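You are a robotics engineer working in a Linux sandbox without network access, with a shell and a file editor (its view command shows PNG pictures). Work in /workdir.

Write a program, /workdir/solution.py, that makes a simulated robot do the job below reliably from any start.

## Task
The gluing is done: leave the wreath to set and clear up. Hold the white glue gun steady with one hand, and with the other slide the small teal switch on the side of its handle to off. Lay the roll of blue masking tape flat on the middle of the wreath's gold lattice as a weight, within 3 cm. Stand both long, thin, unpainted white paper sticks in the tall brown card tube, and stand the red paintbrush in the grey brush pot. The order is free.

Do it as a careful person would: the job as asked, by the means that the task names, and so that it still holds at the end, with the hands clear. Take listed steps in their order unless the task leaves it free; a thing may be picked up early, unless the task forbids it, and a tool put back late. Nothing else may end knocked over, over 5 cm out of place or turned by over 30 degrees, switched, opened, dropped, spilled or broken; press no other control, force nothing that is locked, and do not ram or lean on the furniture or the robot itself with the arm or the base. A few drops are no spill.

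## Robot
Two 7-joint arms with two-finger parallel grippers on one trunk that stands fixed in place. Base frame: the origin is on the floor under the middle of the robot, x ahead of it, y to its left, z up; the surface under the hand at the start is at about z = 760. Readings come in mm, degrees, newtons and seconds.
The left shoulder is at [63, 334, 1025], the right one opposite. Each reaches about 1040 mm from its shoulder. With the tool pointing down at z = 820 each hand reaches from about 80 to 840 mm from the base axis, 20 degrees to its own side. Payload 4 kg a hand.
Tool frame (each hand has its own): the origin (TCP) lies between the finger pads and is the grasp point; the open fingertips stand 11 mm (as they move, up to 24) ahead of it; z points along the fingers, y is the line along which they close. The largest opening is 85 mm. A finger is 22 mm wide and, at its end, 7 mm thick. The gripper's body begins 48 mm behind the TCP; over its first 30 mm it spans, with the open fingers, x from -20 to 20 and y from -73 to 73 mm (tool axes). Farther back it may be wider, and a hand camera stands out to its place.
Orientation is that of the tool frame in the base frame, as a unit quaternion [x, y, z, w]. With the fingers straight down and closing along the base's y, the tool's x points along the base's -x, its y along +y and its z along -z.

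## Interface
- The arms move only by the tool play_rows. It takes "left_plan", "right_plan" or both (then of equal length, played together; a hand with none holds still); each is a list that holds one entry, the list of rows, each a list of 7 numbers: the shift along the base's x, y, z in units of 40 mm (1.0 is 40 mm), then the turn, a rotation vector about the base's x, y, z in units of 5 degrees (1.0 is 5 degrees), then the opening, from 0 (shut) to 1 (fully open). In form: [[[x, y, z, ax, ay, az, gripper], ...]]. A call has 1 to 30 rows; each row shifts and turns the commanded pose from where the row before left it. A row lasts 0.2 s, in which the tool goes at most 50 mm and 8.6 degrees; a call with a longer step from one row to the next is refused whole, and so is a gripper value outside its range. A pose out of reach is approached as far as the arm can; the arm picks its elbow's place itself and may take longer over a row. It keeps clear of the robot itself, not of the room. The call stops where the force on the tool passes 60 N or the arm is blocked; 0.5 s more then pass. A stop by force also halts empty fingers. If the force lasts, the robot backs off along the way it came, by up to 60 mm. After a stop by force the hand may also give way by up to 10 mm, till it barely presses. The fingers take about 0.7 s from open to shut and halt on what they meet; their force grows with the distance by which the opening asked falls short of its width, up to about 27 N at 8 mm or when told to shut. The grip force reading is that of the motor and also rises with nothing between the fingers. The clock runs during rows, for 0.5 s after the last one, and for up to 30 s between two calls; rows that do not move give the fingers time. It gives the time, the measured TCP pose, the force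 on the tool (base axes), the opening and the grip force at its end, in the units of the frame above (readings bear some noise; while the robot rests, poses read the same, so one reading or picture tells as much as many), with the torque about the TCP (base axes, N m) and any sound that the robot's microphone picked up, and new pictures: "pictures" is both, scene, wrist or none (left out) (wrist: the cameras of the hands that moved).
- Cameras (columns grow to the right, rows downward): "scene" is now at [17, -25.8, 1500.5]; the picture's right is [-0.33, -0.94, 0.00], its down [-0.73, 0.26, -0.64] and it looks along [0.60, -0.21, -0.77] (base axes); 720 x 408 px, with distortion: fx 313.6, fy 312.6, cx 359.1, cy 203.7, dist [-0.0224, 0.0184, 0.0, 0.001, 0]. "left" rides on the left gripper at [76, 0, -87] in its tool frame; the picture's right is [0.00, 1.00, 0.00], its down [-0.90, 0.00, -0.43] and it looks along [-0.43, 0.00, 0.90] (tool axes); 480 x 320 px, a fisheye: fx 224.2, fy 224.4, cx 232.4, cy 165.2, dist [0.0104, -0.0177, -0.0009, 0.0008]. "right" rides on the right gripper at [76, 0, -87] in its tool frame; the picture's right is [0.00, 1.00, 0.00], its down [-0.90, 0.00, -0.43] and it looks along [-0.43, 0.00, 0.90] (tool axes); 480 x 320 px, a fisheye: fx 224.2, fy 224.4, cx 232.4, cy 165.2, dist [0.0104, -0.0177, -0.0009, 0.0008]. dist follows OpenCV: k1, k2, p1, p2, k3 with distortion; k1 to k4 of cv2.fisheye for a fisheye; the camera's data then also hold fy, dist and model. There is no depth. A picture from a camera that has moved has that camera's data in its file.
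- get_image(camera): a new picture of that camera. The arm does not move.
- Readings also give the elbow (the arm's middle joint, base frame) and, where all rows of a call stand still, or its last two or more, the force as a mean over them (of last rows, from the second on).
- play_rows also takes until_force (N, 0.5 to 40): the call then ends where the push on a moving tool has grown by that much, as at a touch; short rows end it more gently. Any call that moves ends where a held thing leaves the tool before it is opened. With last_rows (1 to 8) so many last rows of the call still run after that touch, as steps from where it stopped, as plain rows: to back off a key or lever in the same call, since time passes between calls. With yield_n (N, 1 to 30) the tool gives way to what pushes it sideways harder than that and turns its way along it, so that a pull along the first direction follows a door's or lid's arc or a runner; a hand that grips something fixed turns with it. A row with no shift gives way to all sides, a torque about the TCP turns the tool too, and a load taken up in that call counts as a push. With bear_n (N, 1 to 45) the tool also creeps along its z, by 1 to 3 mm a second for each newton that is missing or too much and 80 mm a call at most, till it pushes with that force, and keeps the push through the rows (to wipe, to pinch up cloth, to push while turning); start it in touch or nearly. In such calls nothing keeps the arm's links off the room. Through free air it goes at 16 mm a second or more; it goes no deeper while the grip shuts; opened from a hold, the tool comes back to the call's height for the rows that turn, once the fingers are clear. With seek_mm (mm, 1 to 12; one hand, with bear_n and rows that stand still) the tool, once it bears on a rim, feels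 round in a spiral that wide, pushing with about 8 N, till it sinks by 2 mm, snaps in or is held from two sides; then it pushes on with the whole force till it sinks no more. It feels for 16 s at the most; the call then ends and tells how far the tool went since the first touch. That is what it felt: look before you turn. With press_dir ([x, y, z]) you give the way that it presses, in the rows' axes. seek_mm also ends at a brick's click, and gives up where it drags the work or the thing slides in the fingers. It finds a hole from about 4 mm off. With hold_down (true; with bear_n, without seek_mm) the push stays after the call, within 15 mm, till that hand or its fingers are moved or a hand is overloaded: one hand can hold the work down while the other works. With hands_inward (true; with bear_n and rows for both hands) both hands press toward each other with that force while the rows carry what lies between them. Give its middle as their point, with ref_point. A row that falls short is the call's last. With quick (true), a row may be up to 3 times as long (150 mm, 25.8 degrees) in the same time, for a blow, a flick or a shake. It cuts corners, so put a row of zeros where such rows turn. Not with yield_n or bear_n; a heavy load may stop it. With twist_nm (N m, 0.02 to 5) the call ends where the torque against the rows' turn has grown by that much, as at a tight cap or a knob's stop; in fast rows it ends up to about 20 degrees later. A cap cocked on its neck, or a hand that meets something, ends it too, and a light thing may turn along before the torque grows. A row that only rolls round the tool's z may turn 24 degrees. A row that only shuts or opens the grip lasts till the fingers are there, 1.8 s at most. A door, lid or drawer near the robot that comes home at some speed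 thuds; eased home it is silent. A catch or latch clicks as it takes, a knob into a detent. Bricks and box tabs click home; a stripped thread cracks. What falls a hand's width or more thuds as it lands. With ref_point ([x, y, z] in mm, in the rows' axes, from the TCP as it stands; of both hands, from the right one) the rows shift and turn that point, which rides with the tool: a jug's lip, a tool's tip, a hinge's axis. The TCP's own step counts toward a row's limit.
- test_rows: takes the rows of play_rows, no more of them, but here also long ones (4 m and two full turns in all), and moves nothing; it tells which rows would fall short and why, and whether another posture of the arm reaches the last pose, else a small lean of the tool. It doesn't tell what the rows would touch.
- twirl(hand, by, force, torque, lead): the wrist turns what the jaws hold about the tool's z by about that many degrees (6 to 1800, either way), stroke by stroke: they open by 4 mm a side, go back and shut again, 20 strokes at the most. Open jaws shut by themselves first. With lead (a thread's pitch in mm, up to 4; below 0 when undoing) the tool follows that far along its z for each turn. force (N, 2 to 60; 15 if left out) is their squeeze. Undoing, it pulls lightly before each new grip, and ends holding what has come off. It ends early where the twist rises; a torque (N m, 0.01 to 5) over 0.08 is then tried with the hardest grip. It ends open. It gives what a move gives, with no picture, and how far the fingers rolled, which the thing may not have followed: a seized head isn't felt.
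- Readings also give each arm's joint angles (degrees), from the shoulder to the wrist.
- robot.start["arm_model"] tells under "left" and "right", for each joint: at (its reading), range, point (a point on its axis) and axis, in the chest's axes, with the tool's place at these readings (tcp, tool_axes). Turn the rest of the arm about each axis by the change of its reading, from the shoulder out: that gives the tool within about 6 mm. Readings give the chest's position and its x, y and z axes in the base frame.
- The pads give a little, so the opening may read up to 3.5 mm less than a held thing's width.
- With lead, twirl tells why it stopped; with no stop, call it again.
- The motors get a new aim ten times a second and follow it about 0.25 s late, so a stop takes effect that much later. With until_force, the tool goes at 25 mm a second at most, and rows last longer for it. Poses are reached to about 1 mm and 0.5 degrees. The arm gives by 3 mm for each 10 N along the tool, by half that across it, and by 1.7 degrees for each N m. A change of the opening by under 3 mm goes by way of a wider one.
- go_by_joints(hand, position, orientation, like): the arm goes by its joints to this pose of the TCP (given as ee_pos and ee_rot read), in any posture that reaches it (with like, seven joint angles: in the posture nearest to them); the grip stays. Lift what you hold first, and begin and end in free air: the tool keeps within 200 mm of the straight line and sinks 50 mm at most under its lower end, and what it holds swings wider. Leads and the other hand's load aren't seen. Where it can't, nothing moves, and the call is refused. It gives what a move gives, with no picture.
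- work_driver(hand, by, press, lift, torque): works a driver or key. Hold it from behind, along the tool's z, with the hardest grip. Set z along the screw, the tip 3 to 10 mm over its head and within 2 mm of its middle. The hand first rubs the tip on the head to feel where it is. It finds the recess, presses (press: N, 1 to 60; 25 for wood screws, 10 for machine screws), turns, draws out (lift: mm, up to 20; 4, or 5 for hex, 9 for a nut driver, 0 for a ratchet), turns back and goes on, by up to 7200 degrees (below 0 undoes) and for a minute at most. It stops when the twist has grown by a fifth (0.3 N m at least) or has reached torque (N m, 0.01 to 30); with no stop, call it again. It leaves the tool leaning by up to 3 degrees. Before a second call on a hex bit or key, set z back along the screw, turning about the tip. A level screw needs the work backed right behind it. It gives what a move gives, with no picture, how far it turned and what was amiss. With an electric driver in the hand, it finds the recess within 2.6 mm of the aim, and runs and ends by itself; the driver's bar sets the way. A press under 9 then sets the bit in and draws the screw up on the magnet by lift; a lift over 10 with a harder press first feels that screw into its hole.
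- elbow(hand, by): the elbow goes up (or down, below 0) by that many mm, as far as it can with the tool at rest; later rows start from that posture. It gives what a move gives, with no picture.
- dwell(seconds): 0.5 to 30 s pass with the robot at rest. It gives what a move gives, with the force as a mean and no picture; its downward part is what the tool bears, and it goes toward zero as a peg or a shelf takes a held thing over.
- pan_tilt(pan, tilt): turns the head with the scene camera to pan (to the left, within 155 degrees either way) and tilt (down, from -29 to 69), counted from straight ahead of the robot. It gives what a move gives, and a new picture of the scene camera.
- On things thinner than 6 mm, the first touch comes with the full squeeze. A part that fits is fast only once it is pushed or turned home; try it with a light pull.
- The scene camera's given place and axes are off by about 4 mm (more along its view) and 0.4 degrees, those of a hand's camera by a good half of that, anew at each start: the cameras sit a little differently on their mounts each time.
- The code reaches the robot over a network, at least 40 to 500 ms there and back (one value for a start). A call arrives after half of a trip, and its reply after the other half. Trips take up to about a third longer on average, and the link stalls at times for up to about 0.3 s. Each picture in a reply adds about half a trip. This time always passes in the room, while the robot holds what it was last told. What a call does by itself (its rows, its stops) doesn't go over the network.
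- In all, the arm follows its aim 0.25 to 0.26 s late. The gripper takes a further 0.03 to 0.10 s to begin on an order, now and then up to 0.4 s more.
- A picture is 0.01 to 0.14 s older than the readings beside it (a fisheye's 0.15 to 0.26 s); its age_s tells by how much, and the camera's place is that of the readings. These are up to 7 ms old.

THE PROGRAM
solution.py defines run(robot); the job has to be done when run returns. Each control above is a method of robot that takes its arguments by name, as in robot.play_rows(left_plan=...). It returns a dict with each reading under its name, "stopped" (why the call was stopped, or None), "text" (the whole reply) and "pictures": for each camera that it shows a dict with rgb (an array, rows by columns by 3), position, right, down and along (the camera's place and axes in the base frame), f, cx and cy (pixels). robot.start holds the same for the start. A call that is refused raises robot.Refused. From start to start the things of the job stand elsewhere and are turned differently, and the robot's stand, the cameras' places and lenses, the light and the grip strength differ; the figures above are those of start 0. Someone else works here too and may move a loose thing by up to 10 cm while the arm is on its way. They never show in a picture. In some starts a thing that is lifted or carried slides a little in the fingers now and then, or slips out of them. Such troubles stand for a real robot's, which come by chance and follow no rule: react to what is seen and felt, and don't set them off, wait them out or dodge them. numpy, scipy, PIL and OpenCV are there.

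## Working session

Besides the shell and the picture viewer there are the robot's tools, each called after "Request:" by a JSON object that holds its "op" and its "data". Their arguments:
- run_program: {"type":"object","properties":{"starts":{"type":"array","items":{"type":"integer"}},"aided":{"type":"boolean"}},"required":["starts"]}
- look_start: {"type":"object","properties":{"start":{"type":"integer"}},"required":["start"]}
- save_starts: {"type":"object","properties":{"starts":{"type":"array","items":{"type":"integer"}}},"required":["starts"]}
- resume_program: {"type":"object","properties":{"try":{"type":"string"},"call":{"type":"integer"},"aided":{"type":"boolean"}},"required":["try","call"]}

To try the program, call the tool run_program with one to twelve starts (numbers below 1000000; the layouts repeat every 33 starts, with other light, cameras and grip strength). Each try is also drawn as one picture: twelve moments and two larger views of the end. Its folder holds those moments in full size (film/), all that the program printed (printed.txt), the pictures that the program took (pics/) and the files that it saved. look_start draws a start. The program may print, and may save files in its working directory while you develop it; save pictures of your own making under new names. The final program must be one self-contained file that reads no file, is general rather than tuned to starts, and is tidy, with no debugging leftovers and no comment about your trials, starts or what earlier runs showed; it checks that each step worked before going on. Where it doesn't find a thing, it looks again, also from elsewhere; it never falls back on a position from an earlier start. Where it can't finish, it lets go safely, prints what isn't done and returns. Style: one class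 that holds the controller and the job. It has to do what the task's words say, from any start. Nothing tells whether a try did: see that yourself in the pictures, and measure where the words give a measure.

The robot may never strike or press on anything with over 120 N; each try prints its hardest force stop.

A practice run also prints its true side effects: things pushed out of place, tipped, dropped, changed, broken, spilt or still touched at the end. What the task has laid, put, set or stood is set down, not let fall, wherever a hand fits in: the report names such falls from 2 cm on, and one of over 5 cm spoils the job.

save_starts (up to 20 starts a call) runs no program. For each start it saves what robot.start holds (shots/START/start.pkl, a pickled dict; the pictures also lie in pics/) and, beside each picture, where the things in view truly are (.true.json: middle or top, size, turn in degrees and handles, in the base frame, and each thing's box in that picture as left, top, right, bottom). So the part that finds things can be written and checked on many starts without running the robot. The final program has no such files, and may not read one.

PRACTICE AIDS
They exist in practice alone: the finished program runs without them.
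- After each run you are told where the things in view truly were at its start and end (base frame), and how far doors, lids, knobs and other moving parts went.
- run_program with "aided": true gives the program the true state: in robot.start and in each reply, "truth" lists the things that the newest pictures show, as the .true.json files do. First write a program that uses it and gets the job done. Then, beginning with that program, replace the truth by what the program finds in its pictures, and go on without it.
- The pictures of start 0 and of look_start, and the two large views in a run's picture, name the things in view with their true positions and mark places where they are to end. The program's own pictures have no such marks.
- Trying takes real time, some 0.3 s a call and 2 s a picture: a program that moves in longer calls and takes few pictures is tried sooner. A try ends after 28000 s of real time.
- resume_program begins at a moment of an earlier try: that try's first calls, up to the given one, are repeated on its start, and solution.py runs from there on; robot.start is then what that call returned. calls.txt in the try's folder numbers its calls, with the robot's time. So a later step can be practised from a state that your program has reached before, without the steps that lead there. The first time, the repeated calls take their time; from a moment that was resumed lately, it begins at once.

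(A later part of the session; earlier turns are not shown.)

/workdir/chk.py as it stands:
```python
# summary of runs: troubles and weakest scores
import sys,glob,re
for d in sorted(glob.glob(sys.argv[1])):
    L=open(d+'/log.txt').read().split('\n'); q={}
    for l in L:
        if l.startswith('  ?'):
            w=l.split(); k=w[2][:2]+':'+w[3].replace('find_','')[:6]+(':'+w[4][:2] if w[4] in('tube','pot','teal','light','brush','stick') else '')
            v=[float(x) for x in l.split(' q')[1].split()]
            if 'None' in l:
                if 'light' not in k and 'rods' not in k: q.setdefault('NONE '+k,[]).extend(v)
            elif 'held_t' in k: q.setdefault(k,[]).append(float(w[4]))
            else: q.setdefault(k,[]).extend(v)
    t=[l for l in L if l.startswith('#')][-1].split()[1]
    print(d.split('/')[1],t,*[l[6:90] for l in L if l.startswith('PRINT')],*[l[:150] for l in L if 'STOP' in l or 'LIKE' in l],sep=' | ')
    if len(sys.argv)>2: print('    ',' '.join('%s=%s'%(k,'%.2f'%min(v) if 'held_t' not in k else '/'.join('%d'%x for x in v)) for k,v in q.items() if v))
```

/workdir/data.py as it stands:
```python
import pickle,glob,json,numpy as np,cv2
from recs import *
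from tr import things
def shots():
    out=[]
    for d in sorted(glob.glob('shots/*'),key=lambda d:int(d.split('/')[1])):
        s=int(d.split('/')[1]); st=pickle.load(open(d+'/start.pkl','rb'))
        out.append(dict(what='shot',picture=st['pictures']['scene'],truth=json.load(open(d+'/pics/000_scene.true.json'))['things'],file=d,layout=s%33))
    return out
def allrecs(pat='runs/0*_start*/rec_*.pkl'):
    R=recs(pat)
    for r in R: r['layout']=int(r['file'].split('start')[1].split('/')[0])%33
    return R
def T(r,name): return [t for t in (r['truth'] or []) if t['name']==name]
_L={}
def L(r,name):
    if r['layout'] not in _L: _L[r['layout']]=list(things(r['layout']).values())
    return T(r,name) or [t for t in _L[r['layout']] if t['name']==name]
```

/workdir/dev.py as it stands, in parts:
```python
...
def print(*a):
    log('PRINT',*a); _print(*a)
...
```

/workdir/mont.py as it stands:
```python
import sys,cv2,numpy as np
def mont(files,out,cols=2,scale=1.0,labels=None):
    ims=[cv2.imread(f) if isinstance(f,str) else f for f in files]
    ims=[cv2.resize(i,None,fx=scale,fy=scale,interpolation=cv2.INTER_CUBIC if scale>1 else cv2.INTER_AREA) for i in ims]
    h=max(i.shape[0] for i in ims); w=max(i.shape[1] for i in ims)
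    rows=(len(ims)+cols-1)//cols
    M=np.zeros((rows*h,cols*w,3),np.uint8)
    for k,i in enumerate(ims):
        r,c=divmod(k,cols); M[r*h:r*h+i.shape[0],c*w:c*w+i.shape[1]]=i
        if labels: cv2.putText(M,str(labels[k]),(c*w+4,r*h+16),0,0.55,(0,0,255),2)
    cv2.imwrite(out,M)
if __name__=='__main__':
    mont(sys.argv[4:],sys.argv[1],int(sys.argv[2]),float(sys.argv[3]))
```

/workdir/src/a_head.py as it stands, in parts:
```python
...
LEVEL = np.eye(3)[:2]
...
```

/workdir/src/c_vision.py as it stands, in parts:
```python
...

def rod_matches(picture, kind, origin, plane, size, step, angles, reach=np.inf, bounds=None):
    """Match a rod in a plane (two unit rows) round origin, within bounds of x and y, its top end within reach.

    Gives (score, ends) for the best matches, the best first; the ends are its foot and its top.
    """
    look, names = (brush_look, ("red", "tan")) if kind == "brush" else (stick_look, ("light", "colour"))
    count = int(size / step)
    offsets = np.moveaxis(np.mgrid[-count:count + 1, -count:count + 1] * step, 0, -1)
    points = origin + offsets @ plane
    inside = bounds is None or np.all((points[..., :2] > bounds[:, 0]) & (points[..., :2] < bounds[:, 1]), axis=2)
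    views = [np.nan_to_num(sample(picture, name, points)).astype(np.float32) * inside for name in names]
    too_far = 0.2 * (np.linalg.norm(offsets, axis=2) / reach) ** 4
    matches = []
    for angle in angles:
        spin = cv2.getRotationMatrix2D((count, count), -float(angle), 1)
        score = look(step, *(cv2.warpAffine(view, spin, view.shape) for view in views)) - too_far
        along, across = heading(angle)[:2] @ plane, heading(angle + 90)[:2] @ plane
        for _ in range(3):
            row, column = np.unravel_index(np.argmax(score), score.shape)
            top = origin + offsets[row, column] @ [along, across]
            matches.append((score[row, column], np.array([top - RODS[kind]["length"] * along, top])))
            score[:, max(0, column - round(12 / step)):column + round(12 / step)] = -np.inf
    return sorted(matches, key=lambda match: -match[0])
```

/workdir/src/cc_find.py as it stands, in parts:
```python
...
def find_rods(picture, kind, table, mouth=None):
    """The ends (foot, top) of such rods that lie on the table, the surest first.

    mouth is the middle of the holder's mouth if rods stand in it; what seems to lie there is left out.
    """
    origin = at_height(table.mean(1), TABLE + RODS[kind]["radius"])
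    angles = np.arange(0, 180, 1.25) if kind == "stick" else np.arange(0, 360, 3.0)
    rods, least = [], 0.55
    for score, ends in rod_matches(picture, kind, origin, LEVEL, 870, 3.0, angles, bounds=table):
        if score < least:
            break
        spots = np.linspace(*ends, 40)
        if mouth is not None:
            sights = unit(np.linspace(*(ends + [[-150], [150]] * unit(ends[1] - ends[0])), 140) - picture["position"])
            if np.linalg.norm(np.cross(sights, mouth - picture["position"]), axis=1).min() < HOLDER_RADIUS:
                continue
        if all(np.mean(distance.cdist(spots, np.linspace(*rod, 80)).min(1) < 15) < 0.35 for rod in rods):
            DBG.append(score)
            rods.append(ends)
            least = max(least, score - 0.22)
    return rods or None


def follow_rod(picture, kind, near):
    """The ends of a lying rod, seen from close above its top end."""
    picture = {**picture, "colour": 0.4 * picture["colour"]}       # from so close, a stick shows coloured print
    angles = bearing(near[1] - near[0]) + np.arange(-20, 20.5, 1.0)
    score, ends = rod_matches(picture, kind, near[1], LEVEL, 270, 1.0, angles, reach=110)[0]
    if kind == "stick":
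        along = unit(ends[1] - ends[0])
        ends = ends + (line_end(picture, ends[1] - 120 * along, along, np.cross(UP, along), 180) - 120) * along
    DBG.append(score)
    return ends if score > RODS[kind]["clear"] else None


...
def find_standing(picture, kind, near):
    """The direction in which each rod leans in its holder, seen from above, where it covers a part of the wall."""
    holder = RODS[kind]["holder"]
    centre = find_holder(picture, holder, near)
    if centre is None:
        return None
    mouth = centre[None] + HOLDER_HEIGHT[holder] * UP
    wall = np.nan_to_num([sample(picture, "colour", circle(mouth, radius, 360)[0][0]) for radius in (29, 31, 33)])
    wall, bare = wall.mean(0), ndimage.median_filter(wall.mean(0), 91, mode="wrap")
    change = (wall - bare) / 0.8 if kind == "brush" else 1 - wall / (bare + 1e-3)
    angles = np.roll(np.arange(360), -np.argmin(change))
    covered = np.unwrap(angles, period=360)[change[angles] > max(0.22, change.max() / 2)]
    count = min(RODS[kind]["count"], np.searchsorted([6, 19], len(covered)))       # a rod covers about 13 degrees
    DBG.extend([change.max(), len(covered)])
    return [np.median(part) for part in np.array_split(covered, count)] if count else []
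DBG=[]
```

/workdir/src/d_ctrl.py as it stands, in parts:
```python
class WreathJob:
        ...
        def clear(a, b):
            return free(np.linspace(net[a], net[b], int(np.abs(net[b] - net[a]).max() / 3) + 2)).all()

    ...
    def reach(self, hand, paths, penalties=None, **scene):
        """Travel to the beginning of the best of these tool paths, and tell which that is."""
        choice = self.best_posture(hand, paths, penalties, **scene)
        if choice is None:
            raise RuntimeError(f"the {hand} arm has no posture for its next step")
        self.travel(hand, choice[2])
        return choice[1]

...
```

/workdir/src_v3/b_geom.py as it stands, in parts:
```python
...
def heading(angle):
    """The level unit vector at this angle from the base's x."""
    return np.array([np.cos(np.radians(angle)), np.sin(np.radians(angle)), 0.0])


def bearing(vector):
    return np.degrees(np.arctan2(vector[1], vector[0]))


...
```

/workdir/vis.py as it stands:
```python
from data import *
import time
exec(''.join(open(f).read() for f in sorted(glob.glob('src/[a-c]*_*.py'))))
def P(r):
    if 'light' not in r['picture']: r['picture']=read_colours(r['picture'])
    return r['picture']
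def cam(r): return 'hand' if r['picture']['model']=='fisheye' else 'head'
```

Request:
{"op": "run_program", "data": {"starts": [57,58,59,60,61,62,63,64], "aided": true}}

```text
start 57: the program ran to its end; ended at 395 s after 202 calls; force stops 0; side effects: none; picture: runs/013_start57/film.png
truly, at the start (base frame, mm): glue gun middle [628.0, 286.0, 779.0], turned -89.0 degrees; masking tape middle [723.0, -274.0, 772.0], turned 8.0 degrees; lattice top [834.0, 12.0, 788.0], turned -90.0 degrees; unpainted paper stick middle [331.0, -48.0, 763.0], turned 84.0 degrees; tall card tube middle [558.0, -307.0, 870.0], turned -163.0 degrees; unpainted paper stick middle [415.0, -66.0, 763.0], turned -97.0 degrees; art brush middle [505.0, 70.0, 765.0], turned 98.0 degrees; brush pot middle [432.0, 355.0, 809.0], turned -132.0 degrees
truly, at the end (base frame, mm): glue gun middle [628.0, 283.0, 779.0], turned -87.0 degrees; masking tape middle [840.0, 6.0, 801.0], turned 69.0 degrees; lattice top [834.0, 12.0, 788.0], turned -90.0 degrees; unpainted paper stick middle [564.0, -338.0, 969.0], turned -107.0 degrees; tall card tube middle [558.0, -307.0, 870.0], turned -163.0 degrees; unpainted paper stick middle [559.0, -337.0, 966.0], turned -102.0 degrees; art brush middle [423.0, 384.0, 857.0], turned 114.0 degrees; brush pot middle [432.0, 355.0, 809.0], turned -132.0 degrees
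truly, parts that move: first fern leaf tip turns from -60 (shut) to 60 (open) degrees: -0 at the start, -0 to -0 on the way, -0 at the end; first fern leaf middle turns from -60 (shut) to 60 (open) degrees: 0 at the start, 0 to 0 on the way, 0 at the end; second fern leaf tip turns from -60 (shut) to 60 (open) degrees: -0 at the start, -0 to -0 on the way, -0 at the end; second fern leaf middle turns from -60 (shut) to 60 (open) degrees: -0 at the start, -0 to -0 on the way, -0 at the end; glue gun trigger turns from 0 (shut) to 20 (open) degrees: -0 at the start, -0 to -0 on the way, -0 at the end; glue gun switch slides from 0 (shut) to 7 (open) mm: 7 at the start, -0 to 7 on the way, -0 at the end; fitted glue stick slides from 0 (shut) to 88 (open) mm: 22 at the start, 22 to 22 on the way, 22 at the end; wire stand turns from 0 (shut) to 115 (open) degrees: 0 at the start, 0 to 0 on the way, 0 at the end
All done.

start 58: the program ran to its end; ended at 368 s after 211 calls; force stops 0; side effects: none; picture: runs/013_start58/film.png
truly, at the start (base frame, mm): glue gun middle [578.0, 286.0, 779.0], turned -89.0 degrees; masking tape middle [616.0, -271.0, 772.0], turned 4.0 degrees; lattice top [784.0, 12.0, 788.0], turned -90.0 degrees; unpainted paper stick middle [331.0, -2.0, 763.0], turned -107.0 degrees; tall card tube middle [364.0, -325.0, 870.0], turned 162.0 degrees; unpainted paper stick middle [459.0, -34.0, 763.0], turned -92.0 degrees; art brush middle [510.0, -50.0, 765.0], turned -90.0 degrees; brush pot middle [327.0, 314.0, 809.0], turned 102.0 degrees
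truly, at the end (base frame, mm): glue gun middle [579.0, 283.0, 779.0], turned -87.0 degrees; masking tape middle [787.0, 6.0, 801.0], turned 36.0 degrees; lattice top [784.0, 12.0, 788.0], turned -90.0 degrees; unpainted paper stick middle [377.0, -296.0, 969.0], turned -94.0 degrees; tall card tube middle [364.0, -325.0, 870.0], turned 162.0 degrees; unpainted paper stick middle [370.0, -298.0, 962.0], turned -106.0 degrees; art brush middle [318.0, 286.0, 856.0], turned -108.0 degrees; brush pot middle [327.0, 314.0, 809.0], turned 102.0 degrees
truly, parts that move: first fern leaf middle turns from -60 (shut) to 60 (open) degrees: 0 at the start, 0 to 0 on the way, 0 at the end; first fern leaf tip turns from -60 (shut) to 60 (open) degrees: -0 at the start, -0 to -0 on the way, -0 at the end; second fern leaf tip turns from -60 (shut) to 60 (open) degrees: -0 at the start, -0 to -0 on the way, -0 at the end; second fern leaf middle turns from -60 (shut) to 60 (open) degrees: -0 at the start, -0 to -0 on the way, -0 at the end; third fern leaf middle turns from -60 (shut) to 60 (open) degrees: 0 at the start, 0 to 0 on the way, 0 at the end; glue gun trigger turns from 0 (shut) to 20 (open) degrees: -0 at the start, -0 to -0 on the way, -0 at the end; glue gun switch slides from 0 (shut) to 7 (open) mm: 7 at the start, -0 to 7 on the way, -0 at the end; wire stand turns from 0 (shut) to 115 (open) degrees: 0 at the start, 0 to 0 on the way, 0 at the end
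All done.

start 59: the program ran to its end; ended at 386 s after 215 calls; force stops 0; side effects: none; picture: runs/013_start59/film.png
truly, at the start (base frame, mm): glue gun middle [578.0, 286.0, 779.0], turned -89.0 degrees; masking tape middle [865.0, -342.0, 772.0], turned -130.0 degrees; lattice top [784.0, 12.0, 788.0], turned -90.0 degrees; unpainted paper stick middle [360.0, -50.0, 763.0], turned -90.0 degrees; tall card tube middle [419.0, -431.0, 870.0], turned 26.0 degrees; unpainted paper stick middle [445.0, -128.0, 763.0], turned 72.0 degrees; art brush middle [318.0, 30.0, 765.0], turned -96.0 degrees; brush pot middle [348.0, 350.0, 809.0], turned -68.0 degrees
truly, at the end (base frame, mm): glue gun middle [579.0, 282.0, 778.0], turned -86.0 degrees; masking tape middle [795.0, 9.0, 801.0], turned -106.0 degrees; lattice top [784.0, 12.0, 788.0], turned -90.0 degrees; unpainted paper stick middle [426.0, -399.0, 969.0], turned -124.0 degrees; tall card tube middle [419.0, -431.0, 870.0], turned 26.0 degrees; unpainted paper stick middle [433.0, -405.0, 967.0], turned 61.0 degrees; art brush middle [351.0, 320.0, 857.0], turned -87.0 degrees; brush pot middle [348.0, 350.0, 809.0], turned -68.0 degrees
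truly, parts that move: first fern leaf middle turns from -60 (shut) to 60 (open) degrees: 0 at the start, 0 to 0 on the way, 0 at the end; first fern leaf tip turns from -60 (shut) to 60 (open) degrees: -0 at the start, -0 to -0 on the way, -0 at the end; second fern leaf tip turns from -60 (shut) to 60 (open) degrees: -0 at the start, -0 to -0 on the way, -0 at the end; second fern leaf middle turns from -60 (shut) to 60 (open) degrees: -0 at the start, -0 to -0 on the way, -0 at the end; third fern leaf middle turns from -60 (shut) to 60 (open) degrees: 0 at the start, 0 to 0 on the way, 0 at the end; glue gun trigger turns from 0 (shut) to 20 (open) degrees: -0 at the start, -0 to -0 on the way, -0 at the end; glue gun switch slides from 0 (shut) to 7 (open) mm: 7 at the start, -0 to 7 on the way, -0 at the end; fitted glue stick slides from 0 (shut) to 88 (open) mm: 22 at the start, 22 to 22 on the way, 22 at the end
All done.

start 60: the program ran to its end; ended at 430 s after 223 calls; force stops 0; side effects: none; picture: runs/013_start60/film.png
truly, at the start (base frame, mm): glue gun middle [628.0, 236.0, 779.0], turned -89.0 degrees; masking tape middle [820.0, -382.0, 772.0], turned 58.0 degrees; lattice top [834.0, -38.0, 788.0], turned -90.0 degrees; unpainted paper stick middle [446.0, -169.0, 763.0], turned -77.0 degrees; tall card tube middle [409.0, -526.0, 870.0], turned -41.0 degrees; unpainted paper stick middle [351.0, -147.0, 763.0], turned -88.0 degrees; art brush middle [592.0, -61.0, 765.0], turned -79.0 degrees; brush pot middle [349.0, 358.0, 809.0], turned 138.0 degrees
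truly, at the end (base frame, mm): glue gun middle [630.0, 237.0, 778.0], turned -87.0 degrees; glue gun switch middle [642.0, 293.0, 792.0], slid to -0.0 (shut 0.0, open 7.0); masking tape middle [846.0, -42.0, 801.0], turned 26.0 degrees; lattice top [834.0, -38.0, 788.0], turned -90.0 degrees; unpainted paper stick middle [428.0, -503.0, 967.0], turned -133.0 degrees; tall card tube middle [409.0, -526.0, 870.0], turned -41.0 degrees; unpainted paper stick middle [424.0, -497.0, 969.0], turned -146.0 degrees; art brush middle [328.0, 379.0, 857.0], turned 135.0 degrees; brush pot middle [349.0, 358.0, 809.0], turned 138.0 degrees
truly, parts that move: first fern leaf middle turns from -60 (shut) to 60 (open) degrees: 0 at the start, 0 to 0 on the way, 0 at the end; first fern leaf tip turns from -60 (shut) to 60 (open) degrees: -0 at the start, -0 to -0 on the way, -0 at the end; glue gun trigger turns from 0 (shut) to 20 (open) degrees: -0 at the start, -0 to -0 on the way, -0 at the end; fitted glue stick slides from 0 (shut) to 88 (open) mm: 22 at the start, 22 to 22 on the way, 22 at the end; glue gun switch slides from 0 (shut) to 7 (open) mm: 7 at the start, -0 to 7 on the way, -0 at the end; wire stand turns from 0 (shut) to 115 (open) degrees: 0 at the start, 0 to 0 on the way, 0 at the end; wire hanging loop turns from 0 (shut) to 120 (open) degrees: -0 at the start, -0 to -0 on the way, -0 at the end; second fern leaf middle turns from -60 (shut) to 60 (open) degrees: -0 at the start, -0 to -0 on the way, -0 at the end
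weight_lattice: the right hand was stopped: stopped in row 6 (right hand): the held thing left the tool; the commanded pose is now the measured one
All done.

start 61: the program ran to its end; ended at 436 s after 222 calls; force stops 0; side effects: none; picture: runs/013_start61/film.png
truly, at the start (base frame, mm): glue gun middle [628.0, 336.0, 779.0], turned -89.0 degrees; masking tape middle [871.0, -282.0, 772.0], turned -135.0 degrees; lattice top [834.0, 62.0, 788.0], turned -90.0 degrees; unpainted paper stick middle [350.0, -133.0, 763.0], turned 98.0 degrees; tall card tube middle [463.0, -359.0, 870.0], turned 126.0 degrees; unpainted paper stick middle [480.0, 0.0, 763.0], turned -90.0 degrees; art brush middle [567.0, 40.0, 765.0], turned 89.0 degrees; brush pot middle [398.0, 554.0, 809.0], turned -58.0 degrees
truly, at the end (base frame, mm): glue gun middle [630.0, 337.0, 778.0], turned -87.0 degrees; masking tape middle [842.0, 68.0, 801.0], turned -115.0 degrees; lattice top [834.0, 62.0, 788.0], turned -90.0 degrees; unpainted paper stick middle [460.0, -390.0, 968.0], turned -128.0 degrees; tall card tube middle [463.0, -359.0, 870.0], turned 126.0 degrees; unpainted paper stick middle [454.0, -388.0, 966.0], turned -115.0 degrees; art brush middle [390.0, 582.0, 857.0], turned 114.0 degrees; brush pot middle [398.0, 554.0, 809.0], turned -58.0 degrees
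truly, parts that move: first fern leaf middle turns from -60 (shut) to 60 (open) degrees: 0 at the start, 0 to 0 on the way, 0 at the end; first fern leaf tip turns from -60 (shut) to 60 (open) degrees: -0 at the start, -0 to -0 on the way, -0 at the end; third fern leaf middle turns from -60 (shut) to 60 (open) degrees: 0 at the start, 0 to 0 on the way, 0 at the end; second fern leaf tip turns from -60 (shut) to 60 (open) degrees: -0 at the start, -0 to -0 on the way, -0 at the end; glue gun trigger turns from 0 (shut) to 20 (open) degrees: -0 at the start, -0 to -0 on the way, -0 at the end; fitted glue stick slides from 0 (shut) to 88 (open) mm: 22 at the start, 22 to 22 on the way, 22 at the end; wire stand turns from 0 (shut) to 115 (open) degrees: 0 at the start, 0 to 0 on the way, 0 at the end; glue gun switch slides from 0 (shut) to 7 (open) mm: 7 at the start, -0 to 7 on the way, -0 at the end
All done.

start 62: the program ran to its end; ended at 426 s after 215 calls; force stops 0; side effects: none; picture: runs/013_start62/film.png
truly, at the start (base frame, mm): glue gun middle [628.0, 286.0, 779.0], turned -89.0 degrees; masking tape middle [680.0, -300.0, 772.0], turned -90.0 degrees; lattice top [834.0, 12.0, 788.0], turned -90.0 degrees; unpainted paper stick middle [356.0, 14.0, 763.0], turned -69.0 degrees; tall card tube middle [330.0, -362.0, 870.0], turned -171.0 degrees; unpainted paper stick middle [494.0, -62.0, 763.0], turned -83.0 degrees; art brush middle [589.0, -177.0, 765.0], turned 89.0 degrees; brush pot middle [380.0, 314.0, 809.0], turned 28.0 degrees
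truly, at the end (base frame, mm): glue gun middle [628.0, 285.0, 778.0], turned -88.0 degrees; masking tape middle [840.0, 4.0, 801.0], turned -35.0 degrees; lattice top [834.0, 12.0, 788.0], turned -90.0 degrees; unpainted paper stick middle [310.0, -388.0, 971.0], turned -104.0 degrees; tall card tube middle [330.0, -362.0, 870.0], turned -171.0 degrees; unpainted paper stick middle [316.0, -390.0, 968.0], turned -123.0 degrees; art brush middle [366.0, 340.0, 857.0], turned 119.0 degrees; brush pot middle [380.0, 314.0, 809.0], turned 28.0 degrees
truly, parts that move: first fern leaf tip turns from -60 (shut) to 60 (open) degrees: -0 at the start, -0 to -0 on the way, -0 at the end; first fern leaf middle turns from -60 (shut) to 60 (open) degrees: 0 at the start, 0 to 0 on the way, 0 at the end; second fern leaf tip turns from -60 (shut) to 60 (open) degrees: -0 at the start, -0 to -0 on the way, -0 at the end; second fern leaf middle turns from -60 (shut) to 60 (open) degrees: -0 at the start, -0 to -0 on the way, -0 at the end; glue gun trigger turns from 0 (shut) to 20 (open) degrees: -0 at the start, -0 to -0 on the way, -0 at the end; fitted glue stick slides from 0 (shut) to 88 (open) mm: 22 at the start, 22 to 22 on the way, 22 at the end; glue gun switch slides from 0 (shut) to 7 (open) mm: 7 at the start, -0 to 7 on the way, -0 at the end; wire stand turns from 0 (shut) to 115 (open) degrees: 0 at the start, 0 to 0 on the way, 0 at the end
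All done.

start 63: the program ran to its end; ended at 633 s after 342 calls; force stops 0; side effects: none; picture: runs/013_start63/film.png
truly, at the start (base frame, mm): glue gun middle [628.0, 286.0, 779.0], turned -89.0 degrees; masking tape middle [843.0, -342.0, 772.0], turned 105.0 degrees; lattice top [834.0, 12.0, 788.0], turned -90.0 degrees; unpainted paper stick middle [370.0, -92.0, 763.0], turned 92.0 degrees; tall card tube middle [513.0, -397.0, 870.0], turned 157.0 degrees; unpainted paper stick middle [441.0, 19.0, 763.0], turned -92.0 degrees; art brush middle [486.0, 18.0, 765.0], turned 94.0 degrees; brush pot middle [404.0, 470.0, 809.0], turned -34.0 degrees
truly, at the end (base frame, mm): glue gun middle [630.0, 283.0, 779.0], turned -87.0 degrees; masking tape middle [843.0, 12.0, 801.0], turned 130.0 degrees; lattice top [834.0, 12.0, 788.0], turned -90.0 degrees; unpainted paper stick middle [505.0, -427.0, 967.0], turned 99.0 degrees; tall card tube middle [513.0, -397.0, 870.0], turned 157.0 degrees; unpainted paper stick middle [512.0, -426.0, 965.0], turned -90.0 degrees; art brush middle [337.0, 579.0, 856.0], turned 118.0 degrees; brush pot middle [352.0, 552.0, 809.0], turned -33.0 degrees
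truly, parts that move: first fern leaf tip turns from -60 (shut) to 60 (open) degrees: -0 at the start, -0 to -0 on the way, -0 at the end; first fern leaf middle turns from -60 (shut) to 60 (open) degrees: 0 at the start, 0 to 0 on the way, 0 at the end; second fern leaf tip turns from -60 (shut) to 60 (open) degrees: -0 at the start, -0 to -0 on the way, -0 at the end; glue gun trigger turns from 0 (shut) to 20 (open) degrees: -0 at the start, -0 to -0 on the way, -0 at the end; glue gun switch slides from 0 (shut) to 7 (open) mm: 7 at the start, -0 to 7 on the way, -0 at the end; wire stand turns from 0 (shut) to 115 (open) degrees: 0 at the start, 0 to 0 on the way, 0 at the end; fitted glue stick slides from 0 (shut) to 88 (open) mm: 22 at the start, 22 to 22 on the way, 22 at the end; wire hanging loop turns from 0 (shut) to 120 (open) degrees: -0 at the start, -0 to -0 on the way, -0 at the end
stand_rods: the right arm was stopped: stopped (right hand): the held thing left the tool; the commanded pose is now the measured one
stand_rods: the left hand has lost what it held
stand_rods: the brush is held at the wrong place
stand_rods: the brush is held at the wrong place
stand_rods: the brush is held at the wrong place
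All done.

start 64: the program ran to its end; ended at 449 s after 205 calls; force stops 0; side effects: none; picture: runs/013_start64/film.png
truly, at the start (base frame, mm): glue gun middle [628.0, 286.0, 779.0], turned -89.0 degrees; masking tape middle [868.0, -335.0, 772.0], turned -66.0 degrees; lattice top [834.0, 12.0, 788.0], turned -90.0 degrees; unpainted paper stick middle [392.0, 73.0, 763.0], turned 83.0 degrees; tall card tube middle [421.0, -346.0, 870.0], turned -15.0 degrees; unpainted paper stick middle [480.0, -50.0, 763.0], turned -90.0 degrees; art brush middle [537.0, 65.0, 765.0], turned -100.0 degrees; brush pot middle [425.0, 399.0, 809.0], turned -155.0 degrees
truly, at the end (base frame, mm): glue gun middle [628.0, 285.0, 779.0], turned -88.0 degrees; masking tape middle [837.0, 19.0, 801.0], turned -34.0 degrees; lattice top [834.0, 12.0, 788.0], turned -90.0 degrees; unpainted paper stick middle [416.0, -374.0, 964.0], turned 75.0 degrees; tall card tube middle [421.0, -346.0, 870.0], turned -15.0 degrees; unpainted paper stick middle [421.0, -378.0, 969.0], turned -111.0 degrees; art brush middle [412.0, 427.0, 856.0], turned 109.0 degrees; brush pot middle [425.0, 399.0, 809.0], turned -155.0 degrees
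truly, parts that move: first fern leaf tip turns from -60 (shut) to 60 (open) degrees: -0 at the start, -0 to -0 on the way, -0 at the end; first fern leaf middle turns from -60 (shut) to 60 (open) degrees: 0 at the start, 0 to 0 on the way, 0 at the end; second fern leaf tip turns from -60 (shut) to 60 (open) degrees: -0 at the start, -0 to -0 on the way, -0 at the end; second fern leaf middle turns from -60 (shut) to 60 (open) degrees: -0 at the start, -0 to -0 on the way, -0 at the end; third fern leaf middle turns from -60 (shut) to 60 (open) degrees: 0 at the start, 0 to 0 on the way, 0 at the end; fitted glue stick slides from 0 (shut) to 88 (open) mm: 22 at the start, 22 to 22 on the way, 22 at the end; glue gun trigger turns from 0 (shut) to 20 (open) degrees: -0 at the start, -0 to -0 on the way, -0 at the end; wire stand turns from 0 (shut) to 115 (open) degrees: 0 at the start, 0 to 0 on the way, 0 at the end
All done.
```

```bash
cd /workdir && python3 chk.py 'runs/013_*' v | cut -c1-700; grep -h find_standing runs/013_*/log.txt | cut -c1-90 | awk '{printf "%s | ", $0}' | sed 's/hand find_standing//g; s/  ? //g'; echo; grep -n "?\|PRINT\|STOP" runs/013_start63/log.txt | grep -v "find_table\|holder tube" | sed -n '14,75p' | cut -c1-130
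```

```text
013_start57 | t=393.8 | All done.
     he:holder:tu=0.76 he:holder:po=0.85 he:gun=0.47 ha:gun=0.88 ha:shows_=1.00 ha:dot:te=0.91 NONE ha:dot:li=0.14 ha:dot:li=1.00 he:wreath=0.84 he:tape=0.55 ha:follow=0.77 ha:wreath=0.58 he:rods:br=0.89 ha:follow:br=1.48 ha:held_t=81/83/92 he:held_s:br=0.80 ha:holder:po=0.85 ha:standi:br=0.69 he:rods:st=0.76 ha:follow:st=0.60 he:held_s:st=0.80 ha:holder:tu=0.70 ha:standi:st=0.67
013_start58 | t=367.2 | All done.
     he:holder:tu=0.77 he:holder:po=0.90 he:gun=0.45 ha:gun=0.89 ha:shows_=1.00 ha:dot:te=0.92 NONE ha:dot:li=0.17 ha:dot:li=1.00 he:wreath=0.79 he:tape=0.65 ha:follow=0.79 ha:wreath=0.64 he:rods:br=0.91 ha:follow:br=1.50 ha:held_t=78/81/81 he:held_s:br=0.72 ha:holder:po=0.83 ha:standi:br=0.69 he:rods:st=0.80 ha:follow:st=0.59 he:held_s:st=0.75 ha:holder:tu=0.70 ha:standi:st=0.70
013_start59 | t=384.8 | All done.
     he:holder:tu=0.73 he:holder:po=0.85 he:gun=0.46 ha:gun=0.76 ha:shows_=1.00 ha:dot:te=0.91 NONE ha:dot:li=0.07 ha:dot:li=1.00 he:wreath=0.81 he:tape=0.53 ha:follow=0.80 ha:wreath=0.52 he:rods:br=0.99 ha:follow:br=1.48 ha:held_t=105/84/82/82 he:held_s:br=0.82 ha:holder:po=0.86 ha:standi:br=0.83 he:rods:st=0.77 ha:follow:st=0.57 he:held_s:st=0.70 ha:holder:tu=0.68 ha:standi:st=0.68
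013_start60 | t=428.0 | weight_lattice: the right hand was stopped: stopped in row 6 (right hand): the held  | All done. | #61 t=113.5 play r [819.2, -335.7, 907.3] F[0.5, 0.2, 0.2] w0.0 g34.9  STOP stopped in row 6 (right hand): the held thing left the tool; the commanded
     he:holder:tu=0.79 he:holder:po=0.80 he:gun=0.53 ha:gun=0.87 ha:shows_=1.00 ha:dot:te=0.90 NONE ha:dot:li=0.10 ha:dot:li=1.00 he:wreath=0.84 he:tape=0.71 ha:follow=0.74 ha:wreath=0.54 he:rods:br=1.07 ha:follow:br=1.45 ha:held_t=81/83/82 he:held_s:br=0.94 ha:holder:po=0.81 ha:standi:br=0.66 he:rods:st=0.77 ha:follow:st=0.62 he:held_s:st=0.62 ha:holder:tu=0.65 ha:standi:st=0.65
013_start61 | t=434.2 | All done.
     he:holder:tu=0.75 he:holder:po=0.87 NONE he:gun=0.35 he:gun=0.51 ha:gun=0.87 ha:shows_=1.00 ha:dot:te=0.90 NONE ha:dot:li=0.19 ha:dot:li=1.00 he:wreath=0.75 he:tape=0.44 ha:follow=0.73 ha:wreath=0.42 he:rods:br=0.71 ha:follow:br=1.48 ha:held_t=80/83/88 he:held_s:br=0.57 ha:holder:po=0.83 ha:standi:br=0.59 he:rods:st=0.63 ha:holder:tu=0.66 ha:standi:st=0.00 ha:follow:st=0.54 he:held_s:st=0.64
013_start62 | t=424.5 | All done.
     he:holder:tu=0.91 he:holder:po=0.84 he:gun=0.64 ha:gun=0.86 ha:shows_=1.00 ha:dot:te=0.90 NONE ha:dot:li=0.08 ha:dot:li=1.00 he:wreath=0.86 he:tape=0.77 ha:follow=0.76 ha:wreath=0.55 he:rods:br=1.09 ha:follow:br=1.49 ha:held_t=81/81/84 he:held_s:br=0.95 ha:holder:po=0.86 ha:standi:br=0.64 he:rods:st=0.65 ha:follow:st=0.51 he:held_s:st=0.71 ha:holder:tu=0.68 ha:standi:st=0.59
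013_start63 | t=631.9 | stand_rods: the right arm was stopped: stopped (right hand): the held thing left the | stand_rods: the left hand has lost what it held | stand_rods: the brush is held at the wrong place | stand_rods: the brush is held at the wrong place | stand_rods: the brush is held at the wrong place | All done. | #92 t=170.9 go_b r [409.2, 451.6, 1053.6] F[-0.1, -0.1, 0.8] w0.0 g27.7  dq=1.7 dp=0.6 J[44, 64, -11, 57, -101, 57, 127] STOP stopped (right hand): th
     he:holder:tu=0.73 he:holder:po=0.73 he:gun=0.49 ha:gun=0.81 ha:shows_=1.00 ha:dot:te=0.90 NONE ha:dot:li=0.08 ha:dot:li=1.00 he:wreath=0.77 he:tape=0.68 ha:follow=0.81 ha:wreath=0.61 he:rods:br=0.58 ha:follow:br=1.08 ha:held_t=80/105/57/105/105/105/105/105/105/79/85/83 he:held_s:br=0.90 ha:holder:po=0.77 ha:standi:br=0.73 he:rods:st=0.76 ha:follow:st=0.64 he:held_s:st=0.68 ha:holder:tu=0.70 ha:standi:st=0.64
013_start64 | t=446.4 | All done. | #97 t=203.7 play l [418.8, 418.5, 1004.3] F[-0.1, 0.6, -0.5] w0.0 g19.1 {'until_force': 3} STOP stopped in row 3 (left hand): the held thing left the 
     he:holder:tu=0.87 he:holder:po=0.87 he:gun=0.54 ha:gun=0.88 ha:shows_=1.00 ha:dot:te=0.91 NONE ha:dot:li=0.11 ha:dot:li=1.00 he:wreath=0.86 he:tape=0.76 ha:follow=0.76 ha:wreath=0.42 he:rods:br=1.23 ha:follow:br=1.51 ha:held_t=79/81/81 he:held_s:br=0.98 ha:holder:po=0.85 ha:standi:br=0.70 he:rods:st=0.75 ha:follow:st=0.64 he:held_s:st=0.63 ha:holder:tu=0.71 ha:standi:st=0.70
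20  brush 472.0 q 0.85 0.69 13.00 | 27  stick 648.0 q 0.72 0.73 17.00 | 33  stick 629.0 & 641.5 q 0.70 0.67 25.00 | 20  brush 254.0 q 0.83 0.69 11.00 | 27  stick 436.5 q 0.71 0.75 14.00 | 33  stick 425.5 & 437.5 q 0.70 0.80 24.00 | 21  brush 271.0 q 0.86 0.83 11.00 | 28  stick 421.5 q 0.71 0.78 16.00 | 34  stick 421.0 & 436.0 q 0.68 0.75 30.00 | 23  brush 135.5 q 0.81 0.66 12.00 | 30  stick 410.0 q 0.67 0.79 17.00 | 36  stick 407.5 & 421.0 q 0.65 0.83 27.00 | 21  brush 105.0 q 0.83 0.59 13.00 | 23  stick  q 0.68 0.04 0.00 | 31  stick 635.0 q 0.67 0.65 17.00 | 37  stick 613.0 & 627.5 q 0.66 0.63 29.00 | 20  brush 121.5 q 0.86 0.64 12.00 | 28  stick 604.5 q 0.69 0.59 16.00 | 35  stick 591.5 & 605.0 q 0.68 0.62 27.00 | 41  brush 482.5 q 0.77 0.73 12.00 | 48  stick 626.0 q 0.70 0.64 17.00 | 54  stick 615.5 & 629.0 q 0.70 0.79 27.00 | 19  brush 111.0 q 0.85 0.70 11.00 | 26  stick 619.0 q 0.72 0.70 15.00 | 32  stick 617.5 & 629.5 q 0.71 0.72 24.00 | 
56:  ? 11 hand follow_tape  [842,-339,760] q 0.81
60:  ? 12 hand find_wreath  [841,10,788] q 0.61
70:  ? 13 head find_holder pot [404,472,760] q 0.88
71:  ? 13 head find_wreath  [825,16,788] q 0.77
72:  ? 13 head find_tape  [837,17,788] q 0.69
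75:  ? 14 head find_holder pot [404,472,760] q 0.87
76:  ? 14 head find_rods brush [[490,-95],[478,130]] q 1.01
80:  ? 15 hand follow_rod brush [[491,-96],[475,128]] q 1.47
87:  ? 16 hand held_top  80.0 q
90:#92 t=170.9 go_b r [409.2, 451.6, 1053.6] F[-0.1, -0.1, 0.8] w0.0 g27.7  dq=1.7 dp=0.6 J[44, 64, -11, 57, -101, 57, 127] STOP s
91:PRINT stand_rods: the right arm was stopped: stopped (right hand): the held thing left the tool; the commanded pose is now the 
97:  ? 17 head find_holder pot [404,472,760] q 0.88
98:  ? 17 head find_rods brush [[533,356],[453,566]] q 0.78
116:  ? 18 head find_holder pot [403,472,760] q 0.73
117:  ? 18 head find_rods brush [[467,597],[547,387]] q 0.62
121:  ? 19 hand follow_rod brush [[471,596],[548,385]] q 1.08
128:  ? 20 hand held_top  105.0 q
130:  ? 21 hand held_top  57.0 q
131:PRINT stand_rods: the left hand has lost what it held
137:  ? 22 head find_holder pot [403,472,760] q 0.77
138:  ? 22 head find_rods brush [[457,592],[527,378]] q 0.63
142:  ? 23 hand follow_rod brush [[454,584],[535,374]] q 1.08
149:  ? 24 hand held_top  105.0 q
151:  ? 25 hand held_top  105.0 q
152:PRINT stand_rods: the brush is held at the wrong place
161:  ? 26 head find_holder pot [404,473,760] q 0.79
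162:  ? 26 head find_rods brush [[457,585],[527,371]] q 0.62
166:  ? 27 hand follow_rod brush [[452,583],[533,373]] q 1.09
173:  ? 28 hand held_top  105.0 q
175:  ? 29 hand held_top  105.0 q
176:PRINT stand_rods: the brush is held at the wrong place
185:  ? 30 head find_holder pot [405,473,760] q 0.80
186:  ? 30 head find_rods brush [[449,584],[530,374]] q 0.58
190:  ? 31 hand follow_rod brush [[451,582],[532,372]] q 1.08
197:  ? 32 hand held_top  105.0 q
199:  ? 33 hand held_top  105.0 q
200:PRINT stand_rods: the brush is held at the wrong place
209:  ? 34 head find_holder pot [404,473,760] q 0.80
210:  ? 34 head find_rods brush [[510,413],[440,627]] q 0.60
214:  ? 35 hand follow_rod brush [[511,418],[434,629]] q 1.44
221:  ? 36 hand held_top  79.0 q
227:  ? 37 head find_holder pot [345,554,760] q 0.89
228:  ? 37 head held_swing brush -2.1 q 0.93
232:  ? 38 head find_holder pot [345,553,760] q 0.88
233:  ? 38 head held_swing brush -2.0 q 1.00
235:  ? 39 head find_holder pot [344,553,760] q 0.81
236:  ? 39 head held_swing brush -1.9 q 0.90
247:  ? 40 head find_holder pot [351,553,760] q 0.87
248:  ? 40 head find_rods brush None q
252:  ? 41 hand find_holder pot [353,555,760] q 0.77
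253:  ? 41 hand find_standing brush 482.5 q 0.77 0.73 12.00
258:  ? 42 head find_holder pot [351,553,760] q 0.86
259:  ? 42 head find_rods stick [[378,-293],[360,114]] & [[426,-180],[453,227]] q 0.83 0.76
263:  ? 43 hand follow_rod stick [[452,224],[433,-184]] q 0.64
270:  ? 44 hand held_top  85.0 q
276:  ? 45 head held_swing stick 0.4 q 0.68
279:  ? 46 head held_swing stick 0.9 q 0.83
291:  ? 47 head find_holder pot [352,554,760] q 0.89
292:  ? 47 head find_rods stick [[378,-296],[360,111]] q 0.78
298:  ? 48 hand find_standing stick 626.0 q 0.70 0.64 17.00
305:  ? 49 hand follow_rod stick [[356,112],[381,-295]] q 0.64
315:  ? 50 hand held_top  83.0 q
```

```bash
cd /workdir && cat > show.py <<'E'
# show.py run n1 n2 ... : montage of recorded pictures, with true places of the rods/tape
import sys
from vis import *
from mont import mont
d=sys.argv[1]; ims=[];lab=[]
for n in sys.argv[2:]:
    r=allrecs('runs/%s/rec_%03d_*.pkl'%(d,int(n)))[0]; im=bgr(r)
    if im.shape[1]>600: im=im[40:360,120:600].copy()
    ims.append(im); lab.append(r['file'].split('rec_')[1][:-4])
    print(n,[(t['name'][-5:],[int(x) for x in t['centre']],t.get('yaw')) for t in r['truth'] or [] if t['name'] in('art brush','unpainted paper stick','masking tape')])
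mont(ims,'v/show.png',3,1,lab)
E
python3 show.py 013_start63 17 18 19 20 23 24
```

```text
17 [(' tape', [843, 12, 801], 130.0), ('stick', [370, -92, 763], 92.0), ('stick', [441, 19, 763], -92.0), ('brush', [488, 469, 763], 112.0)]
18 [(' tape', [843, 12, 801], 130.0), ('stick', [370, -92, 763], 92.0), ('stick', [441, 19, 763], -92.0), ('brush', [490, 539, 763], 110.0)]
19 [(' tape', [843, 12, 801], 130.0), ('stick', [370, -92, 763], 92.0), ('stick', [441, 19, 763], -92.0), ('brush', [490, 539, 763], 110.0), ('brush', [698, 523, 765], -1.0)]
20 [(' tape', [843, 12, 801], 130.0), ('stick', [370, -92, 763], 92.0), ('stick', [441, 19, 763], -92.0), ('brush', [492, 539, 879], 109.0), ('brush', [698, 523, 765], -1.0)]
23 [(' tape', [843, 12, 801], 130.0), ('stick', [370, -92, 763], 92.0), ('stick', [441, 19, 763], -92.0), ('brush', [476, 528, 763], 110.0), ('brush', [698, 523, 765], -1.0)]
24 [(' tape', [843, 12, 801], 130.0), ('stick', [370, -92, 763], 92.0), ('stick', [441, 19, 763], -92.0), ('brush', [475, 528, 879], 110.0), ('brush', [698, 523, 765], -1.0)]
```

View /workdir/v/show.png

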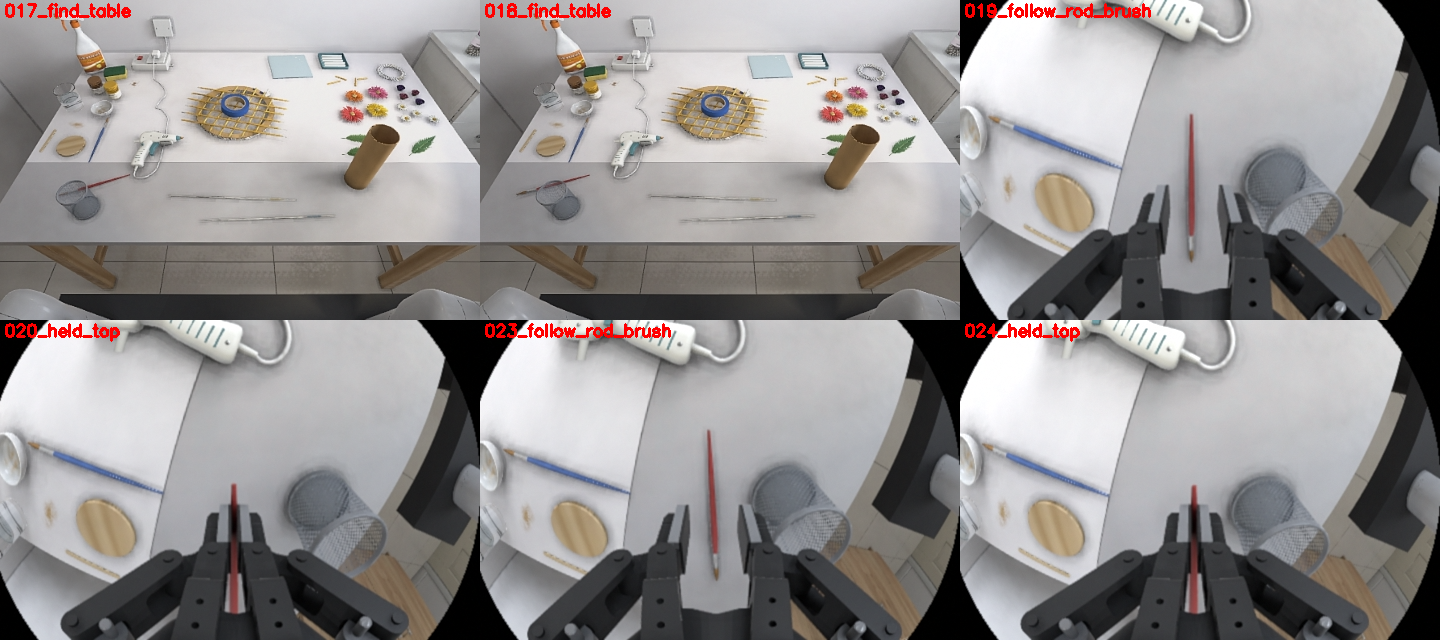

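```bash
cd /workdir && cat > ed.py <<'E'
def sub(f,a,b):
    f='src/'+f; s=open(f).read(); assert s.count(a)==1,(f,a[:50],s.count(a)); open(f,'w').write(s.replace(a,b))
def between(f,a,b,new):
    f='src/'+f; s=open(f).read(); i=s.index(a); j=s.index(b,i); open(f,'w').write(s[:i]+new+s[j:])
E
python3 - <<'E'
from ed import *
sub('cc_find.py','''    angles = bearing(near[1] - near[0]) + np.arange(-20, 20.5, 1.0)
    score, ends = rod_matches(picture, kind, near[1], LEVEL, 270, 1.0, angles, reach=110)[0]
''','''    matches = [rod_matches(picture, kind, top, 270, 1.0, bearing(top - foot) + np.arange(-20, 21.0), reach=110)[0]
               for foot, top in ([near, near[::-1]] if kind == "brush" else [near])]
    score, ends = max(matches, key=lambda match: match[0])
''')
sub('cc_find.py','''seen from close above its top end."""''','''seen from close above its top end. The brush may prove to lie the other way round."""''')
sub('cc_find.py','rod_matches(picture, kind, origin, LEVEL, 870,','rod_matches(picture, kind, origin, 870,')
sub('cc_find.py','[6, 19]','[6, 20]')
sub('cc_find.py','''    angles = np.roll(np.arange(360), -np.argmin(change))
    covered = np.unwrap(angles, period=360)[change[angles] > max(0.22, change.max() / 2)]
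''','''    angles = np.argmin(change) + np.arange(-360, 0)
    covered = angles[change[angles] > max(0.22, change.max() / 2)]
''')
sub('c_vision.py','''def rod_matches(picture, kind, origin, plane, size, step, angles, reach=np.inf, bounds=None):
    """Match a rod in a plane (two unit rows) round origin, within bounds of x and y, its top end within reach.
''','''def rod_matches(picture, kind, origin, size, step, angles, reach=np.inf, bounds=None):
    """Match a lying rod in a square round origin, within bounds of x and y, its top end within reach of origin.
''')
sub('c_vision.py','origin + offsets @ plane','origin + offsets @ LEVEL')
sub('c_vision.py','heading(angle)[:2] @ plane, heading(angle + 90)[:2] @ plane','heading(angle), heading(angle + 90)')
E
cat > ev15.py <<'E'
from vis import *
for r in allrecs('runs/013_start*/rec_*follow_rod_brush.pkl'):
    t=[t for t in T(r,'art brush') if abs(t['yaw'])>20][0]
    e=np.array(t['centre'])+np.array([[-112],[112]])*heading(t['yaw']); cp=np.array(r['picture']['position'])
    if np.linalg.norm((e[0]-cp)[:2])<np.linalg.norm((e[1]-cp)[:2]): e=e[::-1]
    DBG.clear(); t0=time.time(); x=follow_rod(P(r),'brush',e); print(r['file'][5:24],x[:,:2].round().tolist(),np.round(DBG,2),t['yaw'],round(bearing(x[1]-x[0])),'%.1fs'%(time.time()-t0))
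E
python3 ev15.py; ./mk.sh
```

```text
013_start57/rec_015 [[521.0, -44.0], [490.0, 179.0]] [1.47] 98.0 98 0.7s
013_start58/rec_015 [[510.0, 65.0], [510.0, -160.0]] [1.5] -90.0 -90 0.7s
013_start59/rec_015 [[329.0, 142.0], [305.0, -81.0]] [1.48] -96.0 -96 0.7s
013_start60/rec_018 [[572.0, 51.0], [615.0, -170.0]] [1.45] -79.0 -79 0.7s
013_start61/rec_016 [[566.0, -72.0], [570.0, 153.0]] [1.48] 89.0 89 0.8s
013_start62/rec_015 [[587.0, -292.0], [591.0, -67.0]] [1.48] 89.0 89 0.8s
013_start63/rec_015 [[491.0, -96.0], [475.0, 129.0]] [1.47] 94.0 94 0.8s
013_start63/rec_019 [[532.0, 431.0], [452.0, 641.0]] [1.38] 110.0 111 0.7s
013_start63/rec_023 [[518.0, 420.0], [438.0, 630.0]] [1.38] 110.0 111 0.8s
013_start63/rec_027 [[515.0, 419.0], [435.0, 629.0]] [1.39] 110.0 111 0.8s
013_start63/rec_031 [[515.0, 418.0], [434.0, 628.0]] [1.37] 110.0 111 0.8s
013_start63/rec_035 [[512.0, 417.0], [435.0, 629.0]] [1.44] 110.0 110 0.8s
013_start64/rec_015 [[558.0, 177.0], [519.0, -44.0]] [1.5] -100.0 -100 0.8s
```

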